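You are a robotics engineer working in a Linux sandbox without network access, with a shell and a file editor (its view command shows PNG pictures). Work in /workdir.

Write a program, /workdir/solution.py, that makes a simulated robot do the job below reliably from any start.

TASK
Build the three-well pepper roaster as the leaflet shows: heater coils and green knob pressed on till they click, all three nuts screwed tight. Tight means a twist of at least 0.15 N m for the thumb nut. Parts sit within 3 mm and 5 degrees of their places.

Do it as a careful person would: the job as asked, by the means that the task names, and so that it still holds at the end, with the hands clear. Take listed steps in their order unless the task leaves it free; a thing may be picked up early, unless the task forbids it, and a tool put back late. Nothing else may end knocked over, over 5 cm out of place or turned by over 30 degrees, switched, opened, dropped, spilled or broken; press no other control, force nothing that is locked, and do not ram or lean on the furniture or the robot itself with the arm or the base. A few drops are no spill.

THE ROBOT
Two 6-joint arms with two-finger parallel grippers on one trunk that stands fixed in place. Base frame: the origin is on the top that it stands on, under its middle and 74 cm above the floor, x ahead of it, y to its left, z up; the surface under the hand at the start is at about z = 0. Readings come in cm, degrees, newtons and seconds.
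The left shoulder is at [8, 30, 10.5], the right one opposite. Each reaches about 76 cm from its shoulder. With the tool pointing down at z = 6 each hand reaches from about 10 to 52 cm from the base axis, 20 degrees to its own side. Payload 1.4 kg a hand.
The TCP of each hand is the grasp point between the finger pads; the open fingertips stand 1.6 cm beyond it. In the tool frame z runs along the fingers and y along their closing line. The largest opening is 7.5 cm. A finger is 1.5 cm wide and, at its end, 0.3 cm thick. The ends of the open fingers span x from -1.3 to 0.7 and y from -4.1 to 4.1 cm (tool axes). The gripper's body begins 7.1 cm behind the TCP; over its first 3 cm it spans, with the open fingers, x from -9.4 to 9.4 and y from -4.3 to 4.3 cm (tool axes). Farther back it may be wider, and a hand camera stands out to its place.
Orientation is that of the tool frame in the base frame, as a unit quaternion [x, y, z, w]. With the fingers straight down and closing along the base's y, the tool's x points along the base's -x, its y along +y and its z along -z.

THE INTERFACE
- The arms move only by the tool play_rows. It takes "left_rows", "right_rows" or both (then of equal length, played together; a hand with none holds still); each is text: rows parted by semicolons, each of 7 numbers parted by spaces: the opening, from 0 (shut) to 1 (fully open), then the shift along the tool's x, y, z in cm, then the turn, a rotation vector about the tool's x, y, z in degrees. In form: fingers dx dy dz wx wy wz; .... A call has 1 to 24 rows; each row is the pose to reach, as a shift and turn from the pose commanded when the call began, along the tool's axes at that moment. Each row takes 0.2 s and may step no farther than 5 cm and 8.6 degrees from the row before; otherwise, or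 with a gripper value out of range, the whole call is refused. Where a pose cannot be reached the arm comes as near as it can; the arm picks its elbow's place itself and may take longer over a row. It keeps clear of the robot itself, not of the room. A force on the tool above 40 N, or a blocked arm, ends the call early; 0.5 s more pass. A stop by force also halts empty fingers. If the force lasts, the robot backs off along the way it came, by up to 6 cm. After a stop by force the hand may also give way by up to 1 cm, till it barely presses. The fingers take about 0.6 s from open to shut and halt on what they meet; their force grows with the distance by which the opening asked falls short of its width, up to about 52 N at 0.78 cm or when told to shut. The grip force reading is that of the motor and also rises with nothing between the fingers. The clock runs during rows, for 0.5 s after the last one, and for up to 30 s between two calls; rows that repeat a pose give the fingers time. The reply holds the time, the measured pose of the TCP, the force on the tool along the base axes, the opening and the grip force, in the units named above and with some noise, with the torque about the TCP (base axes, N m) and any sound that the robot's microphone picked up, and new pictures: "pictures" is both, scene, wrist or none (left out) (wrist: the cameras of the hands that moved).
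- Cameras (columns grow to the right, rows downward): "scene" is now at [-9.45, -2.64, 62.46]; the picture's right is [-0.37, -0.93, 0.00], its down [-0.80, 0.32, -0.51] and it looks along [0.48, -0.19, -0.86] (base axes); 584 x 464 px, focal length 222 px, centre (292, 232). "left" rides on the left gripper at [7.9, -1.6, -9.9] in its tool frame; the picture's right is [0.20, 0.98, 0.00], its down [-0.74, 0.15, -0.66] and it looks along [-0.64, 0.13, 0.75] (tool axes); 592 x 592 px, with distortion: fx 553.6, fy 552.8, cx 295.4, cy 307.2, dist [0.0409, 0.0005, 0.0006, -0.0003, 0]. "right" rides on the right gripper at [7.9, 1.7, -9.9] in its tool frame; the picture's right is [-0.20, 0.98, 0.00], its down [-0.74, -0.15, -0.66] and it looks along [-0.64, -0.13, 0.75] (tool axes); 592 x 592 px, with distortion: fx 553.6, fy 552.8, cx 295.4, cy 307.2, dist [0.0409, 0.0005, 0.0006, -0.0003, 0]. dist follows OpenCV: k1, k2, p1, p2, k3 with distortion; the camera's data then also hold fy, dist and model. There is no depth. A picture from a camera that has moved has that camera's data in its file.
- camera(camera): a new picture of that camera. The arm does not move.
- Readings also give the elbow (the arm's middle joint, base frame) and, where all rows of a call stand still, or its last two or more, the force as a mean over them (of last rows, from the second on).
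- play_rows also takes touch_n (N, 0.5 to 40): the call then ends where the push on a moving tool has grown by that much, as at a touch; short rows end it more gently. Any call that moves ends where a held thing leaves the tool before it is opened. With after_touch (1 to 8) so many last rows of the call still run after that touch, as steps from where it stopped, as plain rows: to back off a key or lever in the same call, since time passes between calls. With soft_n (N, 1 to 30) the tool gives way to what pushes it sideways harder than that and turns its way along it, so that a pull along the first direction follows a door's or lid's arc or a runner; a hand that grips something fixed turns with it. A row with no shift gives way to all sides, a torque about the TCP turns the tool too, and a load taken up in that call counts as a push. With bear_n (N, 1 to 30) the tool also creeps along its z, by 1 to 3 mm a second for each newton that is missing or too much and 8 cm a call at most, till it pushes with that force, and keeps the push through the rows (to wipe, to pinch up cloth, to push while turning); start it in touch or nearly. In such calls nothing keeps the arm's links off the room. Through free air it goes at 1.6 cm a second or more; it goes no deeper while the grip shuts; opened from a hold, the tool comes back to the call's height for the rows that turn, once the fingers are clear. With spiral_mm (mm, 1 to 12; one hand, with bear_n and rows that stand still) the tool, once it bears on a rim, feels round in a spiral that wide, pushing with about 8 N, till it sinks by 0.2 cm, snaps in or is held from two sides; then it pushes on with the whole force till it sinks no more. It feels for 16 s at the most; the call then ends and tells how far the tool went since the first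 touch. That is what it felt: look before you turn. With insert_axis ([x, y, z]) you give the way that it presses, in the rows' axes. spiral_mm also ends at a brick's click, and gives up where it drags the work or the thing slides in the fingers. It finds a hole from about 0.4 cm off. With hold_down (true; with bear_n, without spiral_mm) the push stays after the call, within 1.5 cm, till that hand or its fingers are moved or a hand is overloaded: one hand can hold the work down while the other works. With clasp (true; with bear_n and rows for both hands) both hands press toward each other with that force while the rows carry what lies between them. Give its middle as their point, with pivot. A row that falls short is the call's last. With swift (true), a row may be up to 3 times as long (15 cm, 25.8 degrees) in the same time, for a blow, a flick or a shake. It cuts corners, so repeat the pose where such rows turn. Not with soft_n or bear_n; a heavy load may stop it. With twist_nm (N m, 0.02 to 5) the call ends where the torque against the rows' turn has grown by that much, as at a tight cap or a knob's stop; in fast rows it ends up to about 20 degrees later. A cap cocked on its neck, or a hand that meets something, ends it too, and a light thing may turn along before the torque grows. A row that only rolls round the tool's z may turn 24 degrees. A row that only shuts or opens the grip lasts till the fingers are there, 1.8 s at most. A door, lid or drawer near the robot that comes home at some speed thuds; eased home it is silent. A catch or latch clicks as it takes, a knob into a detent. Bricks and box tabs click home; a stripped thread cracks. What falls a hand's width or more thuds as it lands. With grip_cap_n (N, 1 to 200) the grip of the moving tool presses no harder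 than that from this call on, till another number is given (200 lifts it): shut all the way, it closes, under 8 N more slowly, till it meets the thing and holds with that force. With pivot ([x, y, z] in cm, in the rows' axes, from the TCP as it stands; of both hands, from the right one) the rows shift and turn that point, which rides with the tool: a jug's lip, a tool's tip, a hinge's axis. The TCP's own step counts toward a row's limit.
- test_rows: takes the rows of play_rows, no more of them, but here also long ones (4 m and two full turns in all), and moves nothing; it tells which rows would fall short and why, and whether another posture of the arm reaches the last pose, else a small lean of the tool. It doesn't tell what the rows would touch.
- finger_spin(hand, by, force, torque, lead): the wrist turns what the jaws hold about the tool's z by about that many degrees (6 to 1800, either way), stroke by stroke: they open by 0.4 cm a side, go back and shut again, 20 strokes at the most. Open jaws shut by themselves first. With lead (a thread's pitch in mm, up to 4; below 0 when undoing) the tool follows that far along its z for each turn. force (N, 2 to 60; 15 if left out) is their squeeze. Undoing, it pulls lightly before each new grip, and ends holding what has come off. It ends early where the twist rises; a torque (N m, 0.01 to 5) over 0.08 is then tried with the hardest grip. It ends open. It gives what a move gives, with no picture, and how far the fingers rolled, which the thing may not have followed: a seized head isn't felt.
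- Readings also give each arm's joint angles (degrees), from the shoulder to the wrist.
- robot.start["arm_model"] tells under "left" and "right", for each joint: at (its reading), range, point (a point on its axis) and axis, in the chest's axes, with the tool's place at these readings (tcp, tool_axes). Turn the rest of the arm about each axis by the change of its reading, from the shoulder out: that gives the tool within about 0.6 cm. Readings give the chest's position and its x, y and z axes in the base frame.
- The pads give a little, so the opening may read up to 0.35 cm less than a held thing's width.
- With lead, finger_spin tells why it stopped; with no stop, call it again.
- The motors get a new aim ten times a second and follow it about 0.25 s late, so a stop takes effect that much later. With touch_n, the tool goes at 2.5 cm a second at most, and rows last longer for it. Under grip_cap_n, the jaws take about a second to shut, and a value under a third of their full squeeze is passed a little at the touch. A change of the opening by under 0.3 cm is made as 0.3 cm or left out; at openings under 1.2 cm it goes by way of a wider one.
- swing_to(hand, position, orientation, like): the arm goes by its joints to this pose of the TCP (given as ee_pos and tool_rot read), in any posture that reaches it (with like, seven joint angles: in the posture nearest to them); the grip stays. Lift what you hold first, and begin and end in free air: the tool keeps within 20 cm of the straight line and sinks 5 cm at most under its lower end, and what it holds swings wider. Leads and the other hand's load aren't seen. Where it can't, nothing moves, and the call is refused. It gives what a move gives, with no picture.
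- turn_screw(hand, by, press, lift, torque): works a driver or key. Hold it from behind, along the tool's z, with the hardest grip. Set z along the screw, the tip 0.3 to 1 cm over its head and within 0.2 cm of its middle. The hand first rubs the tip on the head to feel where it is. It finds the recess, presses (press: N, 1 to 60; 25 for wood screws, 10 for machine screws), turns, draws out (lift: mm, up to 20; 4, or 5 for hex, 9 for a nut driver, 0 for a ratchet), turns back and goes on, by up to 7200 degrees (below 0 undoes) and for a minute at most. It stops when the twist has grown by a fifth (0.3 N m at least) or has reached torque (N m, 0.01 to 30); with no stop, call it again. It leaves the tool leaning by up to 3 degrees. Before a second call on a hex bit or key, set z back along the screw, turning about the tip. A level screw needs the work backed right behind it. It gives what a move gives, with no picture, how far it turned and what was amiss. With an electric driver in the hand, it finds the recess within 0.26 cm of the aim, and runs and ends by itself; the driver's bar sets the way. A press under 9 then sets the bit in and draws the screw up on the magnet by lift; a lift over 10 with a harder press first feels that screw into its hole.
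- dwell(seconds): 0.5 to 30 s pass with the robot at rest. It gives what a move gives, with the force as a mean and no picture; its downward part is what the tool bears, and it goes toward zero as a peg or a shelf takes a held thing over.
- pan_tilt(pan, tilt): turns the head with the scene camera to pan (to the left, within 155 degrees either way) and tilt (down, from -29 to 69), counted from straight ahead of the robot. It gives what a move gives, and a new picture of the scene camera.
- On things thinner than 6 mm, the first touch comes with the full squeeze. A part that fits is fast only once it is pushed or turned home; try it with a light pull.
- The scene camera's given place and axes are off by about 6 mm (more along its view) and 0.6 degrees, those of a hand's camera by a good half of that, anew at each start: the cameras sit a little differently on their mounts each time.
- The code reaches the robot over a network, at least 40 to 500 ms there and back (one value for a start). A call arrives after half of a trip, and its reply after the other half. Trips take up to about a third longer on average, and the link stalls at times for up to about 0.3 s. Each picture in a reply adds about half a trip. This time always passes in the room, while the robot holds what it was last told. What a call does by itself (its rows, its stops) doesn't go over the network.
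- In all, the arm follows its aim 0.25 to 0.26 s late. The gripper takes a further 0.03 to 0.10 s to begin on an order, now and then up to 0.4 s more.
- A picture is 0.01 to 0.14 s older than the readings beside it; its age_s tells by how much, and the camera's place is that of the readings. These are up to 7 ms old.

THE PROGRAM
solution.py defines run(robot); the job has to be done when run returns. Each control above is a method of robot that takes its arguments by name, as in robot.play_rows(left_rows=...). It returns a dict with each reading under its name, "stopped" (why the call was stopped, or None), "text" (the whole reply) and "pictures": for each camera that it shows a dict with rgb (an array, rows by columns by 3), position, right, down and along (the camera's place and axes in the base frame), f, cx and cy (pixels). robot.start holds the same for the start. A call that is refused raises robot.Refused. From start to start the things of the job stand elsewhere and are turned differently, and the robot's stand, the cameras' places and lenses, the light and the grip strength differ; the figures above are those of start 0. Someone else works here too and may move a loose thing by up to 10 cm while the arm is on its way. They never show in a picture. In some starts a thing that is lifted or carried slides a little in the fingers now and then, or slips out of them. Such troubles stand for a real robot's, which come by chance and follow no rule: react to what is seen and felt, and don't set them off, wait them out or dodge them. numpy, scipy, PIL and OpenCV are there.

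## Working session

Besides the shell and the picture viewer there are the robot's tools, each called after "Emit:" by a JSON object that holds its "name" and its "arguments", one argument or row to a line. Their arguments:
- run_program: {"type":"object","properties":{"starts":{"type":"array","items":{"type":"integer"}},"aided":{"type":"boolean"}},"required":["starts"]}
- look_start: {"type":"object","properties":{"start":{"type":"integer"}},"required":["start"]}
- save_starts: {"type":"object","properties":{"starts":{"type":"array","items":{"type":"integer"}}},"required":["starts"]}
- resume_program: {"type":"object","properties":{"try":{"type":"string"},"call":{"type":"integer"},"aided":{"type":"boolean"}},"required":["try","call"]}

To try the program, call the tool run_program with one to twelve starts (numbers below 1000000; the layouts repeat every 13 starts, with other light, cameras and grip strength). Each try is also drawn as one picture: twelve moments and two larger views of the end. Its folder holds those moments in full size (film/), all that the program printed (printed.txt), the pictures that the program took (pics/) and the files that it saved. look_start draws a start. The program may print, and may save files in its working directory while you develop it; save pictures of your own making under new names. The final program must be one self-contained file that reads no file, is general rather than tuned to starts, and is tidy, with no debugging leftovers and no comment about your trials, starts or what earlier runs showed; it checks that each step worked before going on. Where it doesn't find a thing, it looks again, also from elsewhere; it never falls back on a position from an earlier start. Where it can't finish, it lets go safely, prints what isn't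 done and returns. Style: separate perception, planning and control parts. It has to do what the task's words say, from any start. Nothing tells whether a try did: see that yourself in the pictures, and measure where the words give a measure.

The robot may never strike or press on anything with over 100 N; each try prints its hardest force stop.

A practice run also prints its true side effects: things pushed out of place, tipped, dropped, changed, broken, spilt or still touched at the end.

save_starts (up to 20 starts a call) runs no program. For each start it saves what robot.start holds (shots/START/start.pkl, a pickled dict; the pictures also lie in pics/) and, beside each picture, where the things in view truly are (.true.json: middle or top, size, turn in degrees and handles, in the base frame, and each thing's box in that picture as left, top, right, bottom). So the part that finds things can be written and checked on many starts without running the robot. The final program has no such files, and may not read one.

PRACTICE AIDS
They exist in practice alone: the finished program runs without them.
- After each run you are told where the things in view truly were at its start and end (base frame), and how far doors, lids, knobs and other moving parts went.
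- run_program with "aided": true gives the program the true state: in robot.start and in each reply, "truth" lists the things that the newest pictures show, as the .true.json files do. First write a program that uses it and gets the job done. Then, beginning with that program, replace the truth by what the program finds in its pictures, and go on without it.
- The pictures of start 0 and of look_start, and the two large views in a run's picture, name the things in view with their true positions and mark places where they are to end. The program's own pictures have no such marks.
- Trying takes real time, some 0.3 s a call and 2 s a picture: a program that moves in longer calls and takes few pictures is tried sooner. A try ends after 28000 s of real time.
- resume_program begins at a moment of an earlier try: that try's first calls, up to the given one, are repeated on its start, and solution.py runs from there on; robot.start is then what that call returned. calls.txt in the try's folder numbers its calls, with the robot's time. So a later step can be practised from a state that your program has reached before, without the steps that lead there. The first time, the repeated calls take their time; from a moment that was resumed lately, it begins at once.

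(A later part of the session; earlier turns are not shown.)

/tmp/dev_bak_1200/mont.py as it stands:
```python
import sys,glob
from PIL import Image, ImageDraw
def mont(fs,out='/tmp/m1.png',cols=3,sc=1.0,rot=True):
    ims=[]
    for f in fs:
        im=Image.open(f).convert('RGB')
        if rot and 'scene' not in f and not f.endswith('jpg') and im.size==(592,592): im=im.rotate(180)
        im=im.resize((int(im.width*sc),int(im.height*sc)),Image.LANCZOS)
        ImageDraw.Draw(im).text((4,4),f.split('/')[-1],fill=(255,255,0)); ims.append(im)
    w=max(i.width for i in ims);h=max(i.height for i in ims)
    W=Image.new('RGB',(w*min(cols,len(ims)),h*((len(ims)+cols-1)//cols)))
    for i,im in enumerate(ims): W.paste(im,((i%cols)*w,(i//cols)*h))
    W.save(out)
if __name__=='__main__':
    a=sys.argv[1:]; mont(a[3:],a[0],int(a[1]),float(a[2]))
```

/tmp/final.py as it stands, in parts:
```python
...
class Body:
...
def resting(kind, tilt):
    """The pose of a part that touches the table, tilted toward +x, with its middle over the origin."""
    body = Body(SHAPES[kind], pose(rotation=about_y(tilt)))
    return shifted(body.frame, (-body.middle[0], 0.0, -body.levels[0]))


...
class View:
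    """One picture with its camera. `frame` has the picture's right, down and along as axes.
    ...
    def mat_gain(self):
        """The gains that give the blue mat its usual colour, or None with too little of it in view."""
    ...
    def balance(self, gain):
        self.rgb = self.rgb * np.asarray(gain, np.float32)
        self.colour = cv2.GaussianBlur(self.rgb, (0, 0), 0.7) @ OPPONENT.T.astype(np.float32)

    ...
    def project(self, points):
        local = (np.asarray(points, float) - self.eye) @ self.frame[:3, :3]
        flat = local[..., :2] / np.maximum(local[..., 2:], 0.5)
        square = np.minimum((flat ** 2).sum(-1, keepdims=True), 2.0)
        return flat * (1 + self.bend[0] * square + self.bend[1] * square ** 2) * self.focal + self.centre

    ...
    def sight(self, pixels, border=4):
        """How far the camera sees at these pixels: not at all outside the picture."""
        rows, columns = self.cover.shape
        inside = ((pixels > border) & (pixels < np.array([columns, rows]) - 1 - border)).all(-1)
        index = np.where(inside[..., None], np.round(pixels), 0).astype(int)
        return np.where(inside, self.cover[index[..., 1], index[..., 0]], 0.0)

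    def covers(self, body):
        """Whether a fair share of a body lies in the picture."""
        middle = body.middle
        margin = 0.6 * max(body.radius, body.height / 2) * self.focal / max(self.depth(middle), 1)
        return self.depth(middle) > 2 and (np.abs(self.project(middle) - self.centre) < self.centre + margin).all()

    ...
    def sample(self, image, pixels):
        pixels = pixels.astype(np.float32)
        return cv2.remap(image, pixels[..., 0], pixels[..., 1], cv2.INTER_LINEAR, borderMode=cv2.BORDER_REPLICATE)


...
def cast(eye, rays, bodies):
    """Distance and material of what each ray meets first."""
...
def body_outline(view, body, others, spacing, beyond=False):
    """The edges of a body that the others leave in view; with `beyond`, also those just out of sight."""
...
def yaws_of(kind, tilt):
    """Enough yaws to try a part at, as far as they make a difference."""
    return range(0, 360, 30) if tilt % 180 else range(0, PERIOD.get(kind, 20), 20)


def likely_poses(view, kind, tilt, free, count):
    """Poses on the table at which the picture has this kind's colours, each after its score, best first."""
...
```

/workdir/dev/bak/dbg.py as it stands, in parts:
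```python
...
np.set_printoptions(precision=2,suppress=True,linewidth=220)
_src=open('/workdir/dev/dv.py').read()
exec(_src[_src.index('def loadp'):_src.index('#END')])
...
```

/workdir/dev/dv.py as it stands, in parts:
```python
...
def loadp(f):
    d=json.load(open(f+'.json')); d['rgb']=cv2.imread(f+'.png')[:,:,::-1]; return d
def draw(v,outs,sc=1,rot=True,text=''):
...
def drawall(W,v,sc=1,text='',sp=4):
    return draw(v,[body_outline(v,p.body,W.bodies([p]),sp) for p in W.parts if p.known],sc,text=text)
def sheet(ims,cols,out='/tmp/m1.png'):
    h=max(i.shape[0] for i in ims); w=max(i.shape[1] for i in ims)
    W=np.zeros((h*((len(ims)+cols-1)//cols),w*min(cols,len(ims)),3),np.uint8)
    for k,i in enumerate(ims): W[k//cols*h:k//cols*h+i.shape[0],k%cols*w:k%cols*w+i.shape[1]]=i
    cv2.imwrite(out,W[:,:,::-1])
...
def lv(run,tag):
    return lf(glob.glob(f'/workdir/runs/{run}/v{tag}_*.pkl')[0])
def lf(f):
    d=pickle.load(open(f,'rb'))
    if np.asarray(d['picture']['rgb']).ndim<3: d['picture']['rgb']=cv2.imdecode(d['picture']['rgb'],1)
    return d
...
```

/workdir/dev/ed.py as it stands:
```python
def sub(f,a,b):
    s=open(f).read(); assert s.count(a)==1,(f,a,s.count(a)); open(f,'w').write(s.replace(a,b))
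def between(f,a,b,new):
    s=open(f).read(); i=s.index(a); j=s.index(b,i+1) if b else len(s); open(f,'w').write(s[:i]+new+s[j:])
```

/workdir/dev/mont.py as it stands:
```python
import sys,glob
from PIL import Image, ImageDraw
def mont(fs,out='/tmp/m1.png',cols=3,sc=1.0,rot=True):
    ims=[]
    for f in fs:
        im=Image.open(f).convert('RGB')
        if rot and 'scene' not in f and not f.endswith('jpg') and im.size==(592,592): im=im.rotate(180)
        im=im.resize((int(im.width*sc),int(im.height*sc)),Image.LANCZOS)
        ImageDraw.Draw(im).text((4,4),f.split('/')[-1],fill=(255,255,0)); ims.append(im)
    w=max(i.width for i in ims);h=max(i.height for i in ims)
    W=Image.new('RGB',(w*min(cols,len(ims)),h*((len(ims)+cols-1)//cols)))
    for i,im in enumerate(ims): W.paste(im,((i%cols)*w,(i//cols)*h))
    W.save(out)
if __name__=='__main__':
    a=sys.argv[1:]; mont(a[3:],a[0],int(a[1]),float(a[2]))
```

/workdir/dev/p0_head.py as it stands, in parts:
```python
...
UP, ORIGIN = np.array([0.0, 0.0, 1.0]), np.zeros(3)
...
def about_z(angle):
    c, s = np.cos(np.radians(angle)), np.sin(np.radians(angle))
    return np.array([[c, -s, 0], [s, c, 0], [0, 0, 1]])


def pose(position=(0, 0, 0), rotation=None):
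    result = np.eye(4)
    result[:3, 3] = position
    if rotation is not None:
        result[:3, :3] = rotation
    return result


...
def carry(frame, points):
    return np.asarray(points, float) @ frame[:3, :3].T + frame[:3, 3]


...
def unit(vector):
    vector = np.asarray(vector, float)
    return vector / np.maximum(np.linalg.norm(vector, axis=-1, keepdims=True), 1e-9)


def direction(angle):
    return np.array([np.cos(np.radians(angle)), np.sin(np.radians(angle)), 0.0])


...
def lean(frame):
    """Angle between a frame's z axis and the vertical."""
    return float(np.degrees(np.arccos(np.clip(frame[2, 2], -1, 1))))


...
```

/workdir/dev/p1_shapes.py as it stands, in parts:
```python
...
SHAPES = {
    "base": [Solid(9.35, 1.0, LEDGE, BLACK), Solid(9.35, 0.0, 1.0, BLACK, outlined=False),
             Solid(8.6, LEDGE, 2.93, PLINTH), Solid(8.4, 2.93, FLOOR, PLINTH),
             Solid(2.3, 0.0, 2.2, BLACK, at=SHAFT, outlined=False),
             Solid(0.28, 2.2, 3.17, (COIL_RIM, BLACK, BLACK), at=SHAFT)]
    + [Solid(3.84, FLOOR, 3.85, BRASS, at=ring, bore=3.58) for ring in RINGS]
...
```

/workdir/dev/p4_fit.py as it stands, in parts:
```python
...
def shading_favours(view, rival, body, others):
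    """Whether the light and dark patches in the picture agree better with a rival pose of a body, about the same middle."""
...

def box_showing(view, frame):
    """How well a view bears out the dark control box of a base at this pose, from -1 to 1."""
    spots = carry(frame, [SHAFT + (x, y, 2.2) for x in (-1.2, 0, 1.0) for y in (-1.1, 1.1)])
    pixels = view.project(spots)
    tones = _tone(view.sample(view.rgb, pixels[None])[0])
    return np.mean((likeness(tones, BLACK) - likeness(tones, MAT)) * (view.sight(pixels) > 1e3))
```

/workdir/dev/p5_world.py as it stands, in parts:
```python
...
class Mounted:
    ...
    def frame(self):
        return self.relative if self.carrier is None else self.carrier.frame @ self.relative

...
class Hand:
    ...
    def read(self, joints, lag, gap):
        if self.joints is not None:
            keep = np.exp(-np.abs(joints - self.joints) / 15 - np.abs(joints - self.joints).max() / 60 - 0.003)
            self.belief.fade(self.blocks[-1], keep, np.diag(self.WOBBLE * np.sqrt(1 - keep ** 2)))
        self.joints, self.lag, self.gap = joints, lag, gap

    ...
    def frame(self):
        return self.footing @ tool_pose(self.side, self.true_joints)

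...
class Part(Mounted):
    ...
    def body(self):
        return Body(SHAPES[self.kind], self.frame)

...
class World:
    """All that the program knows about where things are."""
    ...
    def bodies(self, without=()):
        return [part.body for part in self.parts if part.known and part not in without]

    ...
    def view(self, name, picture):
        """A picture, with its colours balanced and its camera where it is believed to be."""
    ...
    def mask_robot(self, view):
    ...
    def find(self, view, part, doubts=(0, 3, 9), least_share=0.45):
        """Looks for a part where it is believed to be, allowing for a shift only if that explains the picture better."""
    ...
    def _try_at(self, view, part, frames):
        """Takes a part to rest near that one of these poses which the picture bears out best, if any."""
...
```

View /tmp/m1.png

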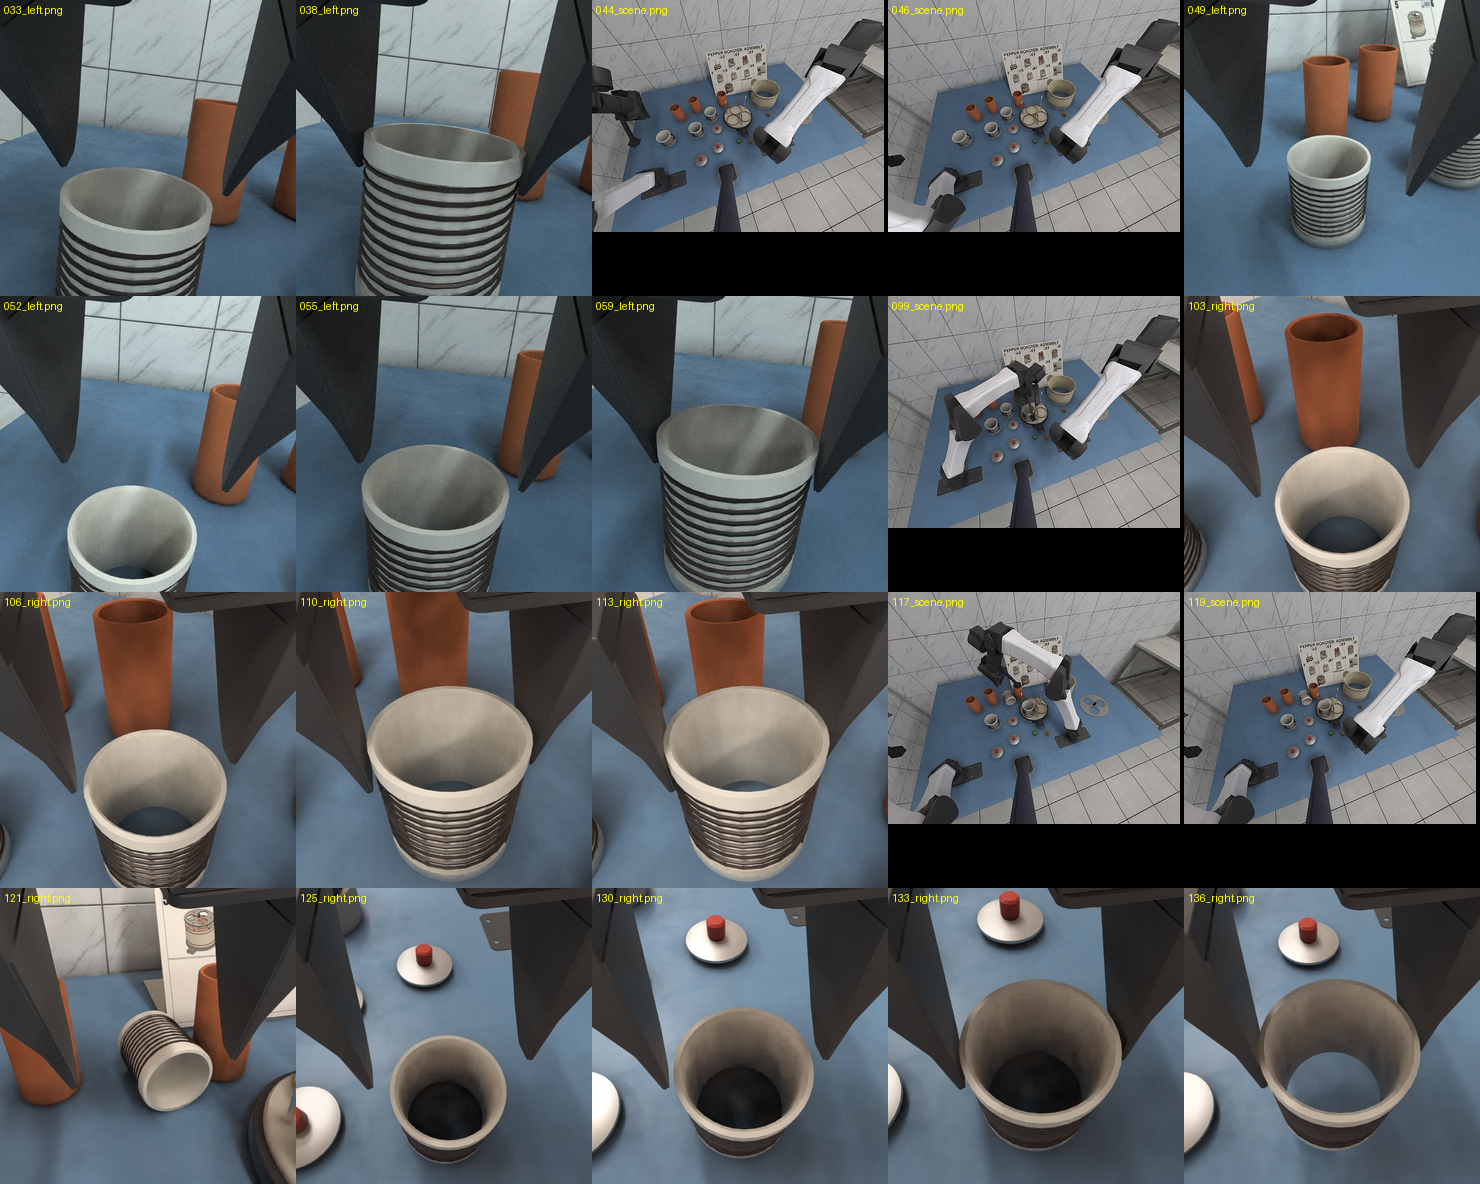

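```bash
cd /workdir/runs/041_start58/pics; python /workdir/dev/mont.py /tmp/m1.png 5 0.5 141_scene.png 144_scene.png 146_left.png 151_right.png 182_scene.png 184_right.png 188_right.png 195_right.png 205_scene.png 208_left.png 211_right.png 215_right.png 218_right.png 223_right.png 227_right.png 237_right.png 240_right.png 248_right.png 256_right.png 261_right.png 269_scene.png 273_left.png 275_left.png 282_left.png 285_left.png
```

```text
(no output)
```

View /tmp/m1.png

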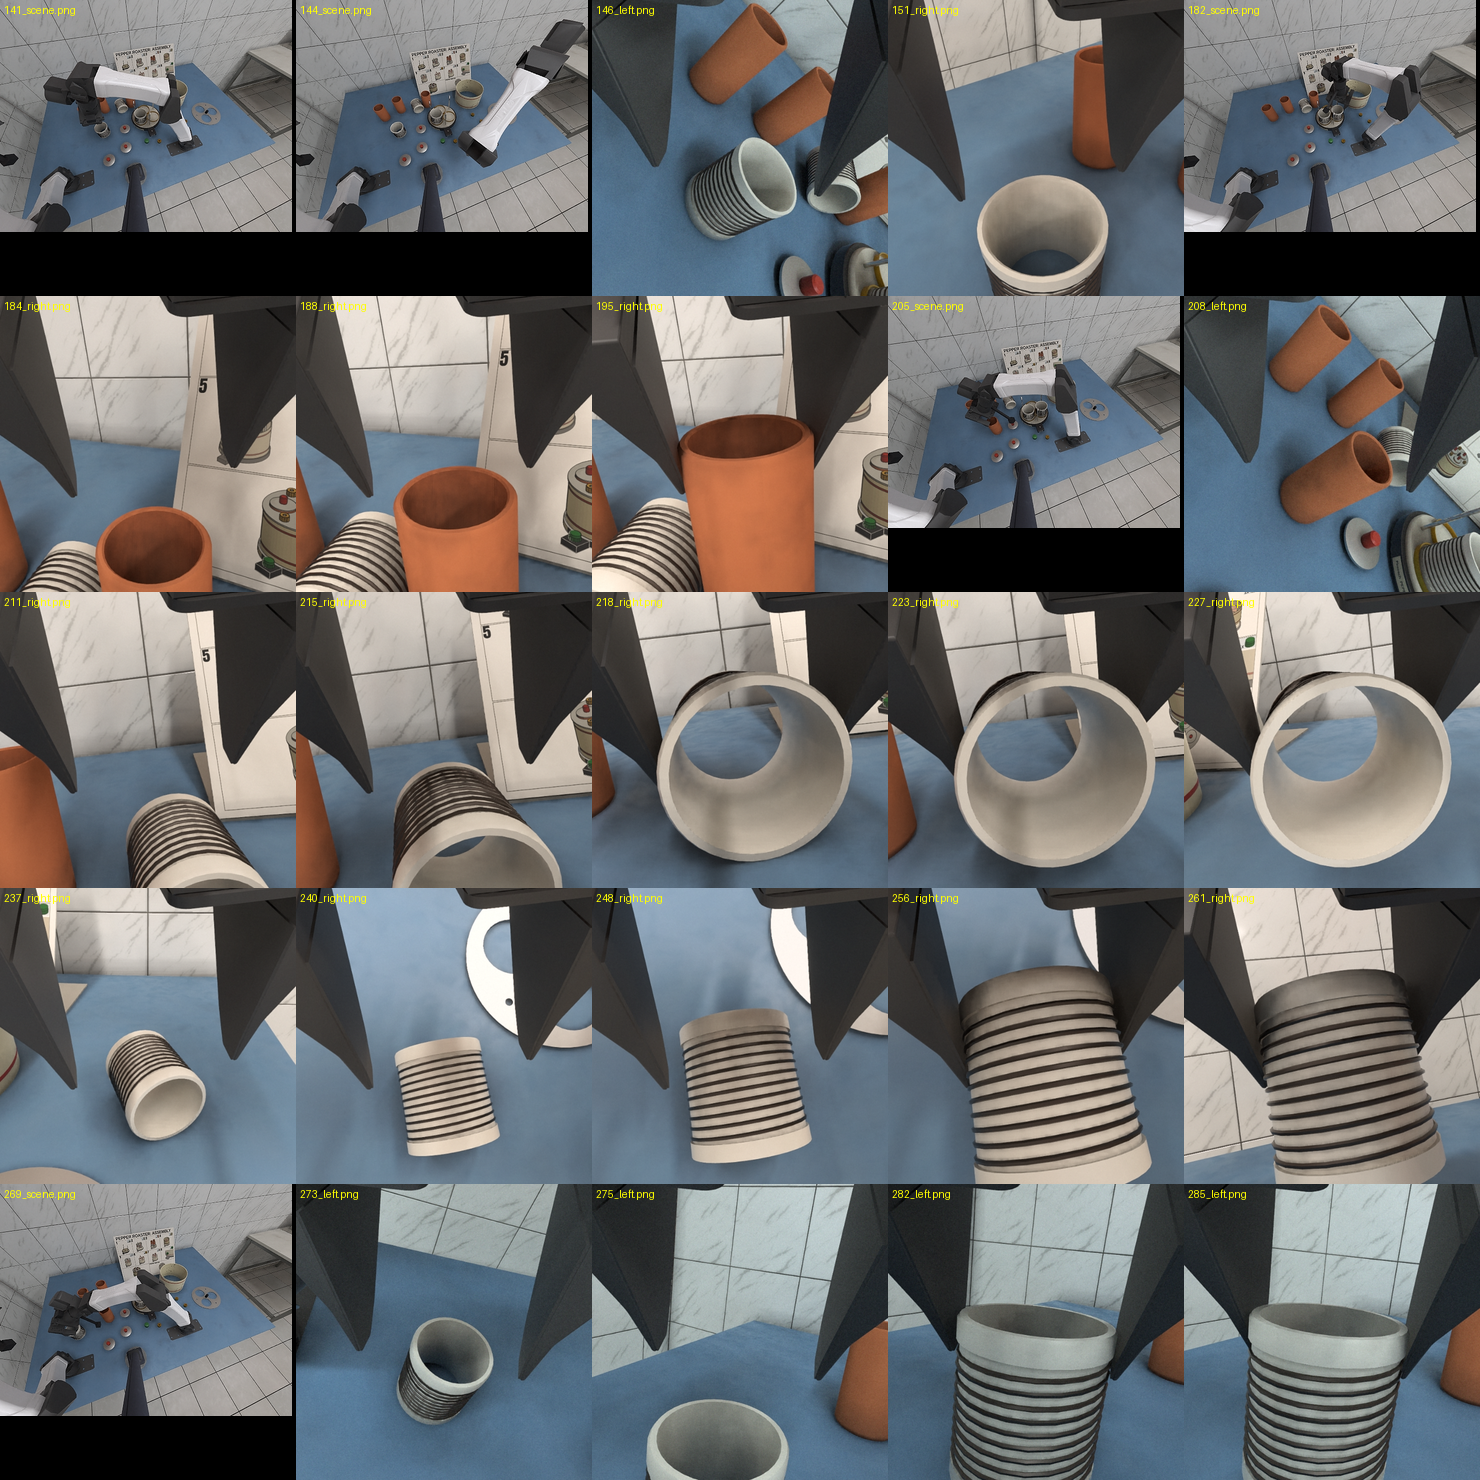

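```bash
cd /workdir/dev; sed -n 1,110p p3_vision.py; cat x8.py; cat x5.py; sed -n 60,100p dbg.py | cut -c1-220; grep -l "identify coil" ../runs/*/log.txt
```

```text
# ======================================================================================
# Perception: cameras, and fitting the parts' outlines to the pictures
# ======================================================================================
OPPONENT = np.array([[0.25, 0.35, 0.15], [1.0, -1.0, 0.0], [0.5, 0.5, -1.0]])
BY_HUE = np.array([0.3, 1.4, 1.4])


class View:
    """One picture with its camera. `frame` has the picture's right, down and along as axes.

    `cover` holds for each pixel how far the camera sees before the robot is in the way.
    """

    def __init__(self, picture):
        axes = np.array([picture["right"], picture["down"], picture["along"]], float).T
        left, _, right = np.linalg.svd(axes)
        self.frame = pose(picture["position"], left @ right)
        self.focal = np.array([picture["f"], picture.get("fy", picture["f"])], float)
        self.centre = np.array([picture["cx"], picture["cy"]], float)
        self.bend = np.array(picture.get("dist", np.zeros(5)), float)
        self.rgb = np.asarray(picture["rgb"], np.float32)
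        self.cover = np.full(self.rgb.shape[:2], np.inf, np.float32)
        self.camera = self.colour = None

    def mat_gain(self):
        """The gains that give the blue mat its usual colour, or None with too little of it in view."""
        red, green, blue = self.rgb[::3, ::3].reshape(-1, 3).T
        mat = (blue > 1.25 * red) & (green > 1.08 * red) & (blue > 1.05 * green) & (blue > 70)
        if mat.mean() < 0.08:
            return None
        mat &= blue >= np.median(blue[mat])
        return LOOKS[MAT] / [np.median(channel[mat]) for channel in (red, green, blue)]

    def balance(self, gain):
        self.rgb = self.rgb * np.asarray(gain, np.float32)
        self.colour = cv2.GaussianBlur(self.rgb, (0, 0), 0.7) @ OPPONENT.T.astype(np.float32)

    @property
    def eye(self):
        return self.frame[:3, 3]

    def depth(self, points):
        return (np.asarray(points, float) - self.eye) @ self.frame[:3, 2]

    def project(self, points):
        local = (np.asarray(points, float) - self.eye) @ self.frame[:3, :3]
        flat = local[..., :2] / np.maximum(local[..., 2:], 0.5)
        square = np.minimum((flat ** 2).sum(-1, keepdims=True), 2.0)
        return flat * (1 + self.bend[0] * square + self.bend[1] * square ** 2) * self.focal + self.centre

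    def rays(self, pixels):
        bent = (np.asarray(pixels, float) - self.centre) / self.focal
        flat = bent
        for _ in range(3):
            square = (flat ** 2).sum(-1, keepdims=True)
            flat = bent / (1 + self.bend[0] * square + self.bend[1] * square ** 2)
        return unit(np.concatenate([flat, np.ones_like(flat[..., :1])], -1)) @ self.frame[:3, :3].T

    @property
    def hidden(self):
        return self.cover < np.inf

    def sight(self, pixels, border=4):
        """How far the camera sees at these pixels: not at all outside the picture."""
        rows, columns = self.cover.shape
        inside = ((pixels > border) & (pixels < np.array([columns, rows]) - 1 - border)).all(-1)
        index = np.where(inside[..., None], np.round(pixels), 0).astype(int)
        return np.where(inside, self.cover[index[..., 1], index[..., 0]], 0.0)

    def covers(self, body):
        """Whether a fair share of a body lies in the picture."""
        middle = body.middle
        margin = 0.6 * max(body.radius, body.height / 2) * self.focal / max(self.depth(middle), 1)
        return self.depth(middle) > 2 and (np.abs(self.project(middle) - self.centre) < self.centre + margin).all()

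    def silhouette(self, blocks=(), capsules=()):
        """The pixels that these blocks (rows of cross sections) and capsules cover."""
        mask = np.zeros(self.cover.shape, np.uint8)
        for block in blocks:
            for piece in zip(block, block[1:]):
                piece = np.vstack(piece)
                if self.depth(piece).min() > 1:
                    cv2.fillConvexPoly(mask, cv2.convexHull(np.int32(16 * self.project(piece))), 1, shift=4)
        for start, end, radius in capsules:
            middles = np.linspace(start, end, 2 + int(3 * np.linalg.norm(end - start) / radius))
            for middle, depth in zip(middles, self.depth(middles)):
                if depth > radius:
                    size = self.focal[0] * radius * np.linalg.norm(middle - self.eye) / depth ** 2
                    cv2.circle(mask, tuple(int(v) for v in self.project(middle)), int(size), 1, -1)
        return mask

    def distances(self, blocks):
        """For each pixel, the distance to the nearest of these blocks."""
        result = np.full(self.cover.shape, np.inf, np.float32)
        for block in blocks:
            for piece in zip(block, block[1:]):
                rows, columns = np.nonzero(self.silhouette([piece]))
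                planes = ConvexHull(np.vstack(piece)).equations
                along = self.rays(np.c_[columns, rows]) @ planes[:, :3].T
                ahead = -(planes[:, :3] @ self.eye + planes[:, 3]) / np.minimum(along, -1e-6)
                farthest = np.linalg.norm(np.vstack(piece) - self.eye, axis=1).max()
                enter = np.clip(np.where(along < 0, ahead, 0).max(1, initial=0), 0, farthest)
                result[rows, columns] = np.minimum(result[rows, columns], enter)
        return result

    def sample(self, image, pixels):
        pixels = pixels.astype(np.float32)
        return cv2.remap(image, pixels[..., 0], pixels[..., 1], cv2.INTER_LINEAR, borderMode=cv2.BORDER_REPLICATE)


def run(robot):
    job=fresh(robot); W=job.world
    def screw(nut): say('on rod',true_rel(job,nut)[-32:]); nut.fast=True
    job.fitter.__class__.screw=lambda s,nut: screw(nut)
    def go():
        job.scout.survey(); job.step('shell'); job.step('plate')
        nuts=sorted((p for p in W.parts if p.kind=='nut'),key=lambda p:-p.place[0])
        for p in nuts[:2]: p.rest_at(p.body.upended,0.3)
        job.step('nut')
    guarded(go); guarded(job.wind_up); save(job,'end'); say('t=%.0f'%job.rig.robot.t)
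def run(robot):
    job=fresh(robot); guarded(job.build); conclude(job)
        F=truth_frame(t); k=KIND[t['name']]
        if not any(p.known and p.kind==k and flat_distance(p.place,F[:3,3])<3 for p in W.parts): o+=' UNMATCHED %s %s'%(k,F[:2,3])
    (say if o or W.missing() else log)('  survey t=%.0f missing'%job.rig.robot.t,[p.kind for p in W.missing()],o)
def rel(job,part,goal):
    D=inverse(job.world.base.frame@goal)@part.frame
    return np.r_[goal[:3,:3]@D[:3,3],goal[:3,:3]@turn_vector(D[:3,:3])]
def things(job):
    t=job.rig.robot.truth
    return [x for x in (t['things'] if isinstance(t,dict) else t or []) if x['name'] in KIND]
def true_rel(job,part):
    ts=things(job); c=[t for t in ts if KIND[t['name']]==part.kind]
    if not c: return ''
    t=min(c,key=lambda t:flat_distance(t['centre'],part.place)); return 'TRUE %s %s tilt %s yaw %s'%(t['centre'][:2],t['foot_top_z'],t['tilt'],t['yaw'])
def save(job,name):
    r=job.rig.robot; m=job.mishaps; job.rig.robot=job.mishaps=None; pickle.dump((job,r.n,r.truth),open('ck_%s.pkl'%name,'wb')); job.rig.robot=r; job.mishaps=m; log('CHECKPOINT',name,'call',r.n,'t',r.t); pickle.dump(PLAYS
def load(robot,path):
    import glob
    job,n,tr_=pickle.load(open(glob.glob('/workdir/runs/'+path)[0],'rb')); job.rig.robot=Spy(robot,n); job.rig.robot.truth=tr_; JOB[0]=job; upgrade(job); return job
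def upgrade(job):
    job.mishaps=(Trouble,job.rig.robot.Refused); job.fitter.__dict__.setdefault('clicks',0); job.fitter.__dict__.setdefault('twists',[])
    job.world.__dict__.setdefault('refuted',[]); job.world.__dict__.setdefault('beside_leaflet',np.zeros(len(BACK_ROW),bool))
    for p in job.world.parts: p.__dict__.setdefault('suspect',False); p.__dict__.setdefault('awkward_places',[]); p.__dict__.setdefault('width',GRIPS[p.kind].width if p.kind in GRIPS else 0)
def fresh(robot):
    JOB[0]=Job(Spy(robot)); return JOB[0]
def fill(job):
    W=job.world; ts=things(job)
    for p in W.parts:
        if p.known and p.carrier is None and ts and not any(KIND[t['name']]==p.kind and flat_distance(p.place,truth_frame(t)[:3,3])<3 for t in ts): say('  not in truth',p.kind,p.place[:2])
    for t in ts:
        F=truth_frame(t); k=KIND[t['name']]; ps=[p for p in W.parts if p.kind==k]
        if k=='base' and W.base.known and abs(wrapped(bearing(W.base.frame[:3,0])-bearing(F[:3,0])))>20: W.base.known=False
        if not any(p.known and flat_distance(p.place,F[:3,3])<3 for p in ps):
            fr=[p for p in ps if not p.known]
            (log if fr else say)('  filled' if fr else '  WRONG',k,F[:2,3])
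            if fr: fr[0].rest_at(F,0.5)
    W.take_bounds()
_m=types.ModuleType('solmod'); sys.modules['solmod']=_m
for _k,_v in list(globals().items()):
    if isinstance(_v,type) and _k in ('Belief','Mounted','Hand','Part','World','Arm','Rig','Job','Grip','Body','Solid','Plan','Stance','Scout','Fitter','Trouble','BaseMoved','WrongWayUp'): _v.__module__='solmod'; setattr

def guarded(f):
../runs/029_start7/log.txt
../runs/029_start8/log.txt
../runs/030_start1/log.txt
../runs/030_start4/log.txt
../runs/030_start7/log.txt
../runs/030_start8/log.txt
../runs/031_start17/log.txt
../runs/031_start20/log.txt
../runs/037_start25/log.txt
../runs/037_start37/log.txt
../runs/037_start43/log.txt
../runs/039_start40/log.txt
```

```bash
cd /workdir/dev; nproc; python - <<'E'
from ed import *
sub('p4_fit.py','''def box_showing(view, frame):''','''def ribs_showing(view, body, others):
    """How well a close view bears out which end of a coil is up, from about -1 to 1. Its foot has the wider plain band."""
    heights, outward = np.arange(0.2, body.height - 0.2, 0.04), np.array([direction(angle) for angle in range(0, 360, 4)])
    points = carry(body.frame, body.radius * outward[:, None] + heights[:, None] * UP)
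    pixels, rays, away = view.project(points), unit(points - view.eye), np.linalg.norm(points - view.eye, axis=-1)
    facing = np.einsum("ijk,ik->ij", rays, outward @ body.frame[:3, :3].T) < -0.25
    free = cast(view.eye, rays.reshape(-1, 3), others)[0].reshape(away.shape) > away
    shown = ndimage.minimum_filter1d(facing & free & (view.sight(pixels) > away), 9)
    grey = view.sample(view.rgb, pixels).sum(-1) + 30
    grooves = ndimage.uniform_filter1d(1 - grey / ndimage.grey_closing(grey, (1, 11)), 7)
    rib = body.solids[1]
    ribbed = (heights > rib.foot + 0.15) & (heights < rib.top - 0.15)
    plain = (heights < rib.foot - 0.15) | (heights > rib.top + 0.15)
    middle, upper, lower = (grooves[shown & zone & other[::-1]] for zone, other in
                            ((ribbed, ribbed), (ribbed, plain), (plain, ribbed)))
    if len(middle) < 100:
        return 0.0
    votes = np.r_[upper, middle.mean() - lower] / middle.mean()
    return np.sum(2 * np.clip(votes, 0, 1) - 1) / (len(votes) + 40)


def box_showing(view, frame):''')
E
cat > t37.py <<'E'
exec(open('/workdir/dev/dv.py').read())
from multiprocessing import Pool
def one(f):
    out=[]
    try:
        d=lf(f); W=d['world']
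        W.__dict__.setdefault('refuted',[])
        v=W.view(d['name'],d['picture']); W.mask_robot(v)
        for p in W.parts:
            if p.kind=='coil' and p.known and v.covers(p.body) and np.linalg.norm(p.body.middle-v.eye)<33 and not p.fast:
                if not W.find(v,p,least_share=0.35).good: continue
                o=W.bodies([p]); b=p.body; r=Body(b.solids,b.upended)
                out.append((f.split('runs/')[1],round(float(np.linalg.norm(b.middle-v.eye))),round(float(lean(p.frame))),type(p.carrier).__name__[0],round(float(ribs_showing(v,b,o)),2),round(float(ribs_showing(v,r,o)),2),not shading_favours(v,r,b,o)))
    except Exception as e: out.append((f,repr(e)))
    return out
fs=[f for pat in sys.argv[1:] for f in sorted(glob.glob('/workdir/runs/'+pat+'/v*_[lr]*.pkl')) if int(os.path.basename(f)[1:].split('_')[0])<190]
with Pool(4) as P: R=[x for o in P.map(one,fs) for x in o]
pickle.dump(R,open('/tmp/ribs.pkl','wb'))
E=[r for r in R if len(r)==2]; R=[r for r in R if len(r)>2]; print(len(fs),len(R),E[:3])
a=np.array([r[4] for r in R]); print('hist',np.histogram(a,[-1,-.5,-.3,-.1,-1e-6,1e-6,.1,.3,.5,1])[0],'shading right',np.mean([r[6] for r in R]))
for r in sorted(R,key=lambda r:r[4])[:25]: print(r)
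E
time python t37.py '039_*' '037_start[23]*'
```

```text
2
839 503 []
hist [  0   1   0   1 111   0   4  65 321] shading right 0.9781312127236581
('037_start28/v068_right.pkl', 20, 0, 'N', -0.45, 0.46, False)
('037_start25/v045_right.pkl', 29, 0, 'N', -0.07, 0.12, False)
('039_start25/v022_left.pkl', 30, 0, 'N', 0.0, 0.0, True)
('039_start25/v030_right.pkl', 22, 0, 'N', 0.0, 0.0, True)
('039_start25/v037_left.pkl', 23, 0, 'N', 0.0, 0.0, False)
('039_start25/v041_right.pkl', 20, 0, 'N', 0.0, 0.0, True)
('039_start25/v113_right.pkl', 22, 0, 'N', 0.0, 0.0, True)
('039_start25/v116_right.pkl', 18, 0, 'N', 0.0, 0.0, True)
('039_start25/v119_right.pkl', 15, 0, 'N', 0.0, 0.0, True)
('039_start25/v123_right.pkl', 15, 1, 'H', 0.0, 0.0, True)
('039_start25/v127_right.pkl', 15, 2, 'H', 0.0, 0.0, True)
('039_start25/v130_right.pkl', 15, 0, 'H', 0.0, 0.0, True)
('039_start25/v135_right.pkl', 15, 0, 'H', 0.0, 0.0, True)
('039_start40/v011_left.pkl', 30, 0, 'N', 0.0, 0.0, True)
('039_start40/v018_left.pkl', 19, 0, 'N', 0.0, 0.0, True)
('039_start40/v062_right.pkl', 21, 0, 'N', 0.0, 0.0, True)
('039_start40/v079_right.pkl', 20, 0, 'N', 0.0, 0.0, True)
('039_start40/v090_right.pkl', 24, 0, 'N', 0.0, 0.0, True)
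('039_start40/v113_right.pkl', 20, 0, 'N', 0.0, 0.0, True)
('039_start40/v118_right.pkl', 18, 0, 'N', 0.0, 0.0, True)
('039_start40/v121_right.pkl', 18, 0, 'N', 0.0, 0.0, True)
('039_start40/v124_right.pkl', 15, 0, 'N', 0.0, 0.0, True)
('039_start40/v127_right.pkl', 15, 0, 'H', 0.0, 0.0, True)
('039_start40/v130_right.pkl', 15, 2, 'H', 0.0, 0.0, True)
('039_start40/v133_right.pkl', 15, 0, 'H', 0.0, 0.0, True)
real	1m48.340s
user	3m29.183s
sys	0m4.334s
```

```bash
cd /workdir/dev; cat > t38.py <<'E'
exec(open('/workdir/dev/dv.py').read())
ims=[]
d=lv('037_start28','068'); W=d['world']; v=W.view(d['name'],d['picture']); W.mask_robot(v)
for p in W.parts:
    if p.kind=='coil' and p.known and v.covers(p.body): print(p.place, W.find(v,p).share,p.place)
ims.append(drawall(W,v,1,'37/28/68'))
# pictures of the failed try: fit a coil freely
for tag,guess,tilts in [('049_left',None,(0,)),('121_right',None,(90,)),('146_left',None,(0,)),('237_right',None,(90,)),('240_right',None,(90,)),('273_left',None,(0,))]:
    pic=loadp('/workdir/runs/041_start58/pics/'+tag); W=World(); v=View(pic); g=v.mat_gain(); v.balance(g)
    v.camera=W.cameras['scene']; v.camera.local=v.frame; v.frame=v.camera.frame
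    p=[q for q in W.parts if q.kind=='coil'][0]; p.suspect=True
    c=[(s,f) for t in tilts for s,f in likely_poses(v,'coil',t,lambda g:np.ones(g.shape[:2],bool),3)]
    c=sorted(c,key=lambda x:np.linalg.norm(v.project(Body(SHAPES['coil'],x[1]).middle)-v.centre))
    place=Body(SHAPES['coil'],c[0][1]).middle*(1,1,0)
    W._try_at(v,p,[pose(place,about_z(y))@resting('coil',t) for t in tilts for y in yaws_of('coil',t)])
    b=p.body; r=Body(b.solids,b.upended)
    print(tag,p.known,b.middle,'axis',b.frame[:3,2],'toward cam %.1f'%(b.frame[:3,2]@unit(v.eye-b.middle)),'ribs %.2f %.2f'%(ribs_showing(v,b,[]),ribs_showing(v,r,[])),'shading keeps',not shading_favours(v,r,b,[]))
    if tag[:3] in('121','237','240','273','146'):
        im=draw(v,[body_outline(v,b,[],4)],1,text=tag); q=591-v.project(carry(b.frame,7.4*UP)); cv2.circle(im,tuple(int(x) for x in q),6,(255,0,0),-1); ims.append(im)
sheet([cv2.resize(i,(480,480)) for i in ims],3)
E
python t38.py
```

```text
[32.89  3.32  0.  ] 0.5368794410940302 [32.63  3.96  0.  ]
[31.42 -6.45  0.  ] 0.5335027641510165 [31.43 -6.46  0.  ]
049_left False [26.67 27.78  3.7 ] axis [0. 0. 1.] toward cam 0.7 ribs 0.41 -0.38 shading keeps True
121_right False [53.89 -4.89  3.5 ] axis [-0. -1.  0.] toward cam -0.2 ribs 0.18 -0.18 shading keeps False
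146_left False [27.44 12.22  3.7 ] axis [0. 0. 1.] toward cam 0.7 ribs 0.12 -0.08 shading keeps True
237_right True [ 36.39 -62.78   3.5 ] axis [0.92 0.39 0.  ] toward cam -0.7 ribs 0.56 -0.48 shading keeps True
240_right True [ 37.64 -61.96   3.5 ] axis [ 0.92  0.4  -0.  ] toward cam 0.0 ribs 0.58 -0.58 shading keeps True
273_left False [21.22 27.    3.7 ] axis [0. 0. 1.] toward cam 0.9 ribs 0.63 -0.60 shading keeps True
```

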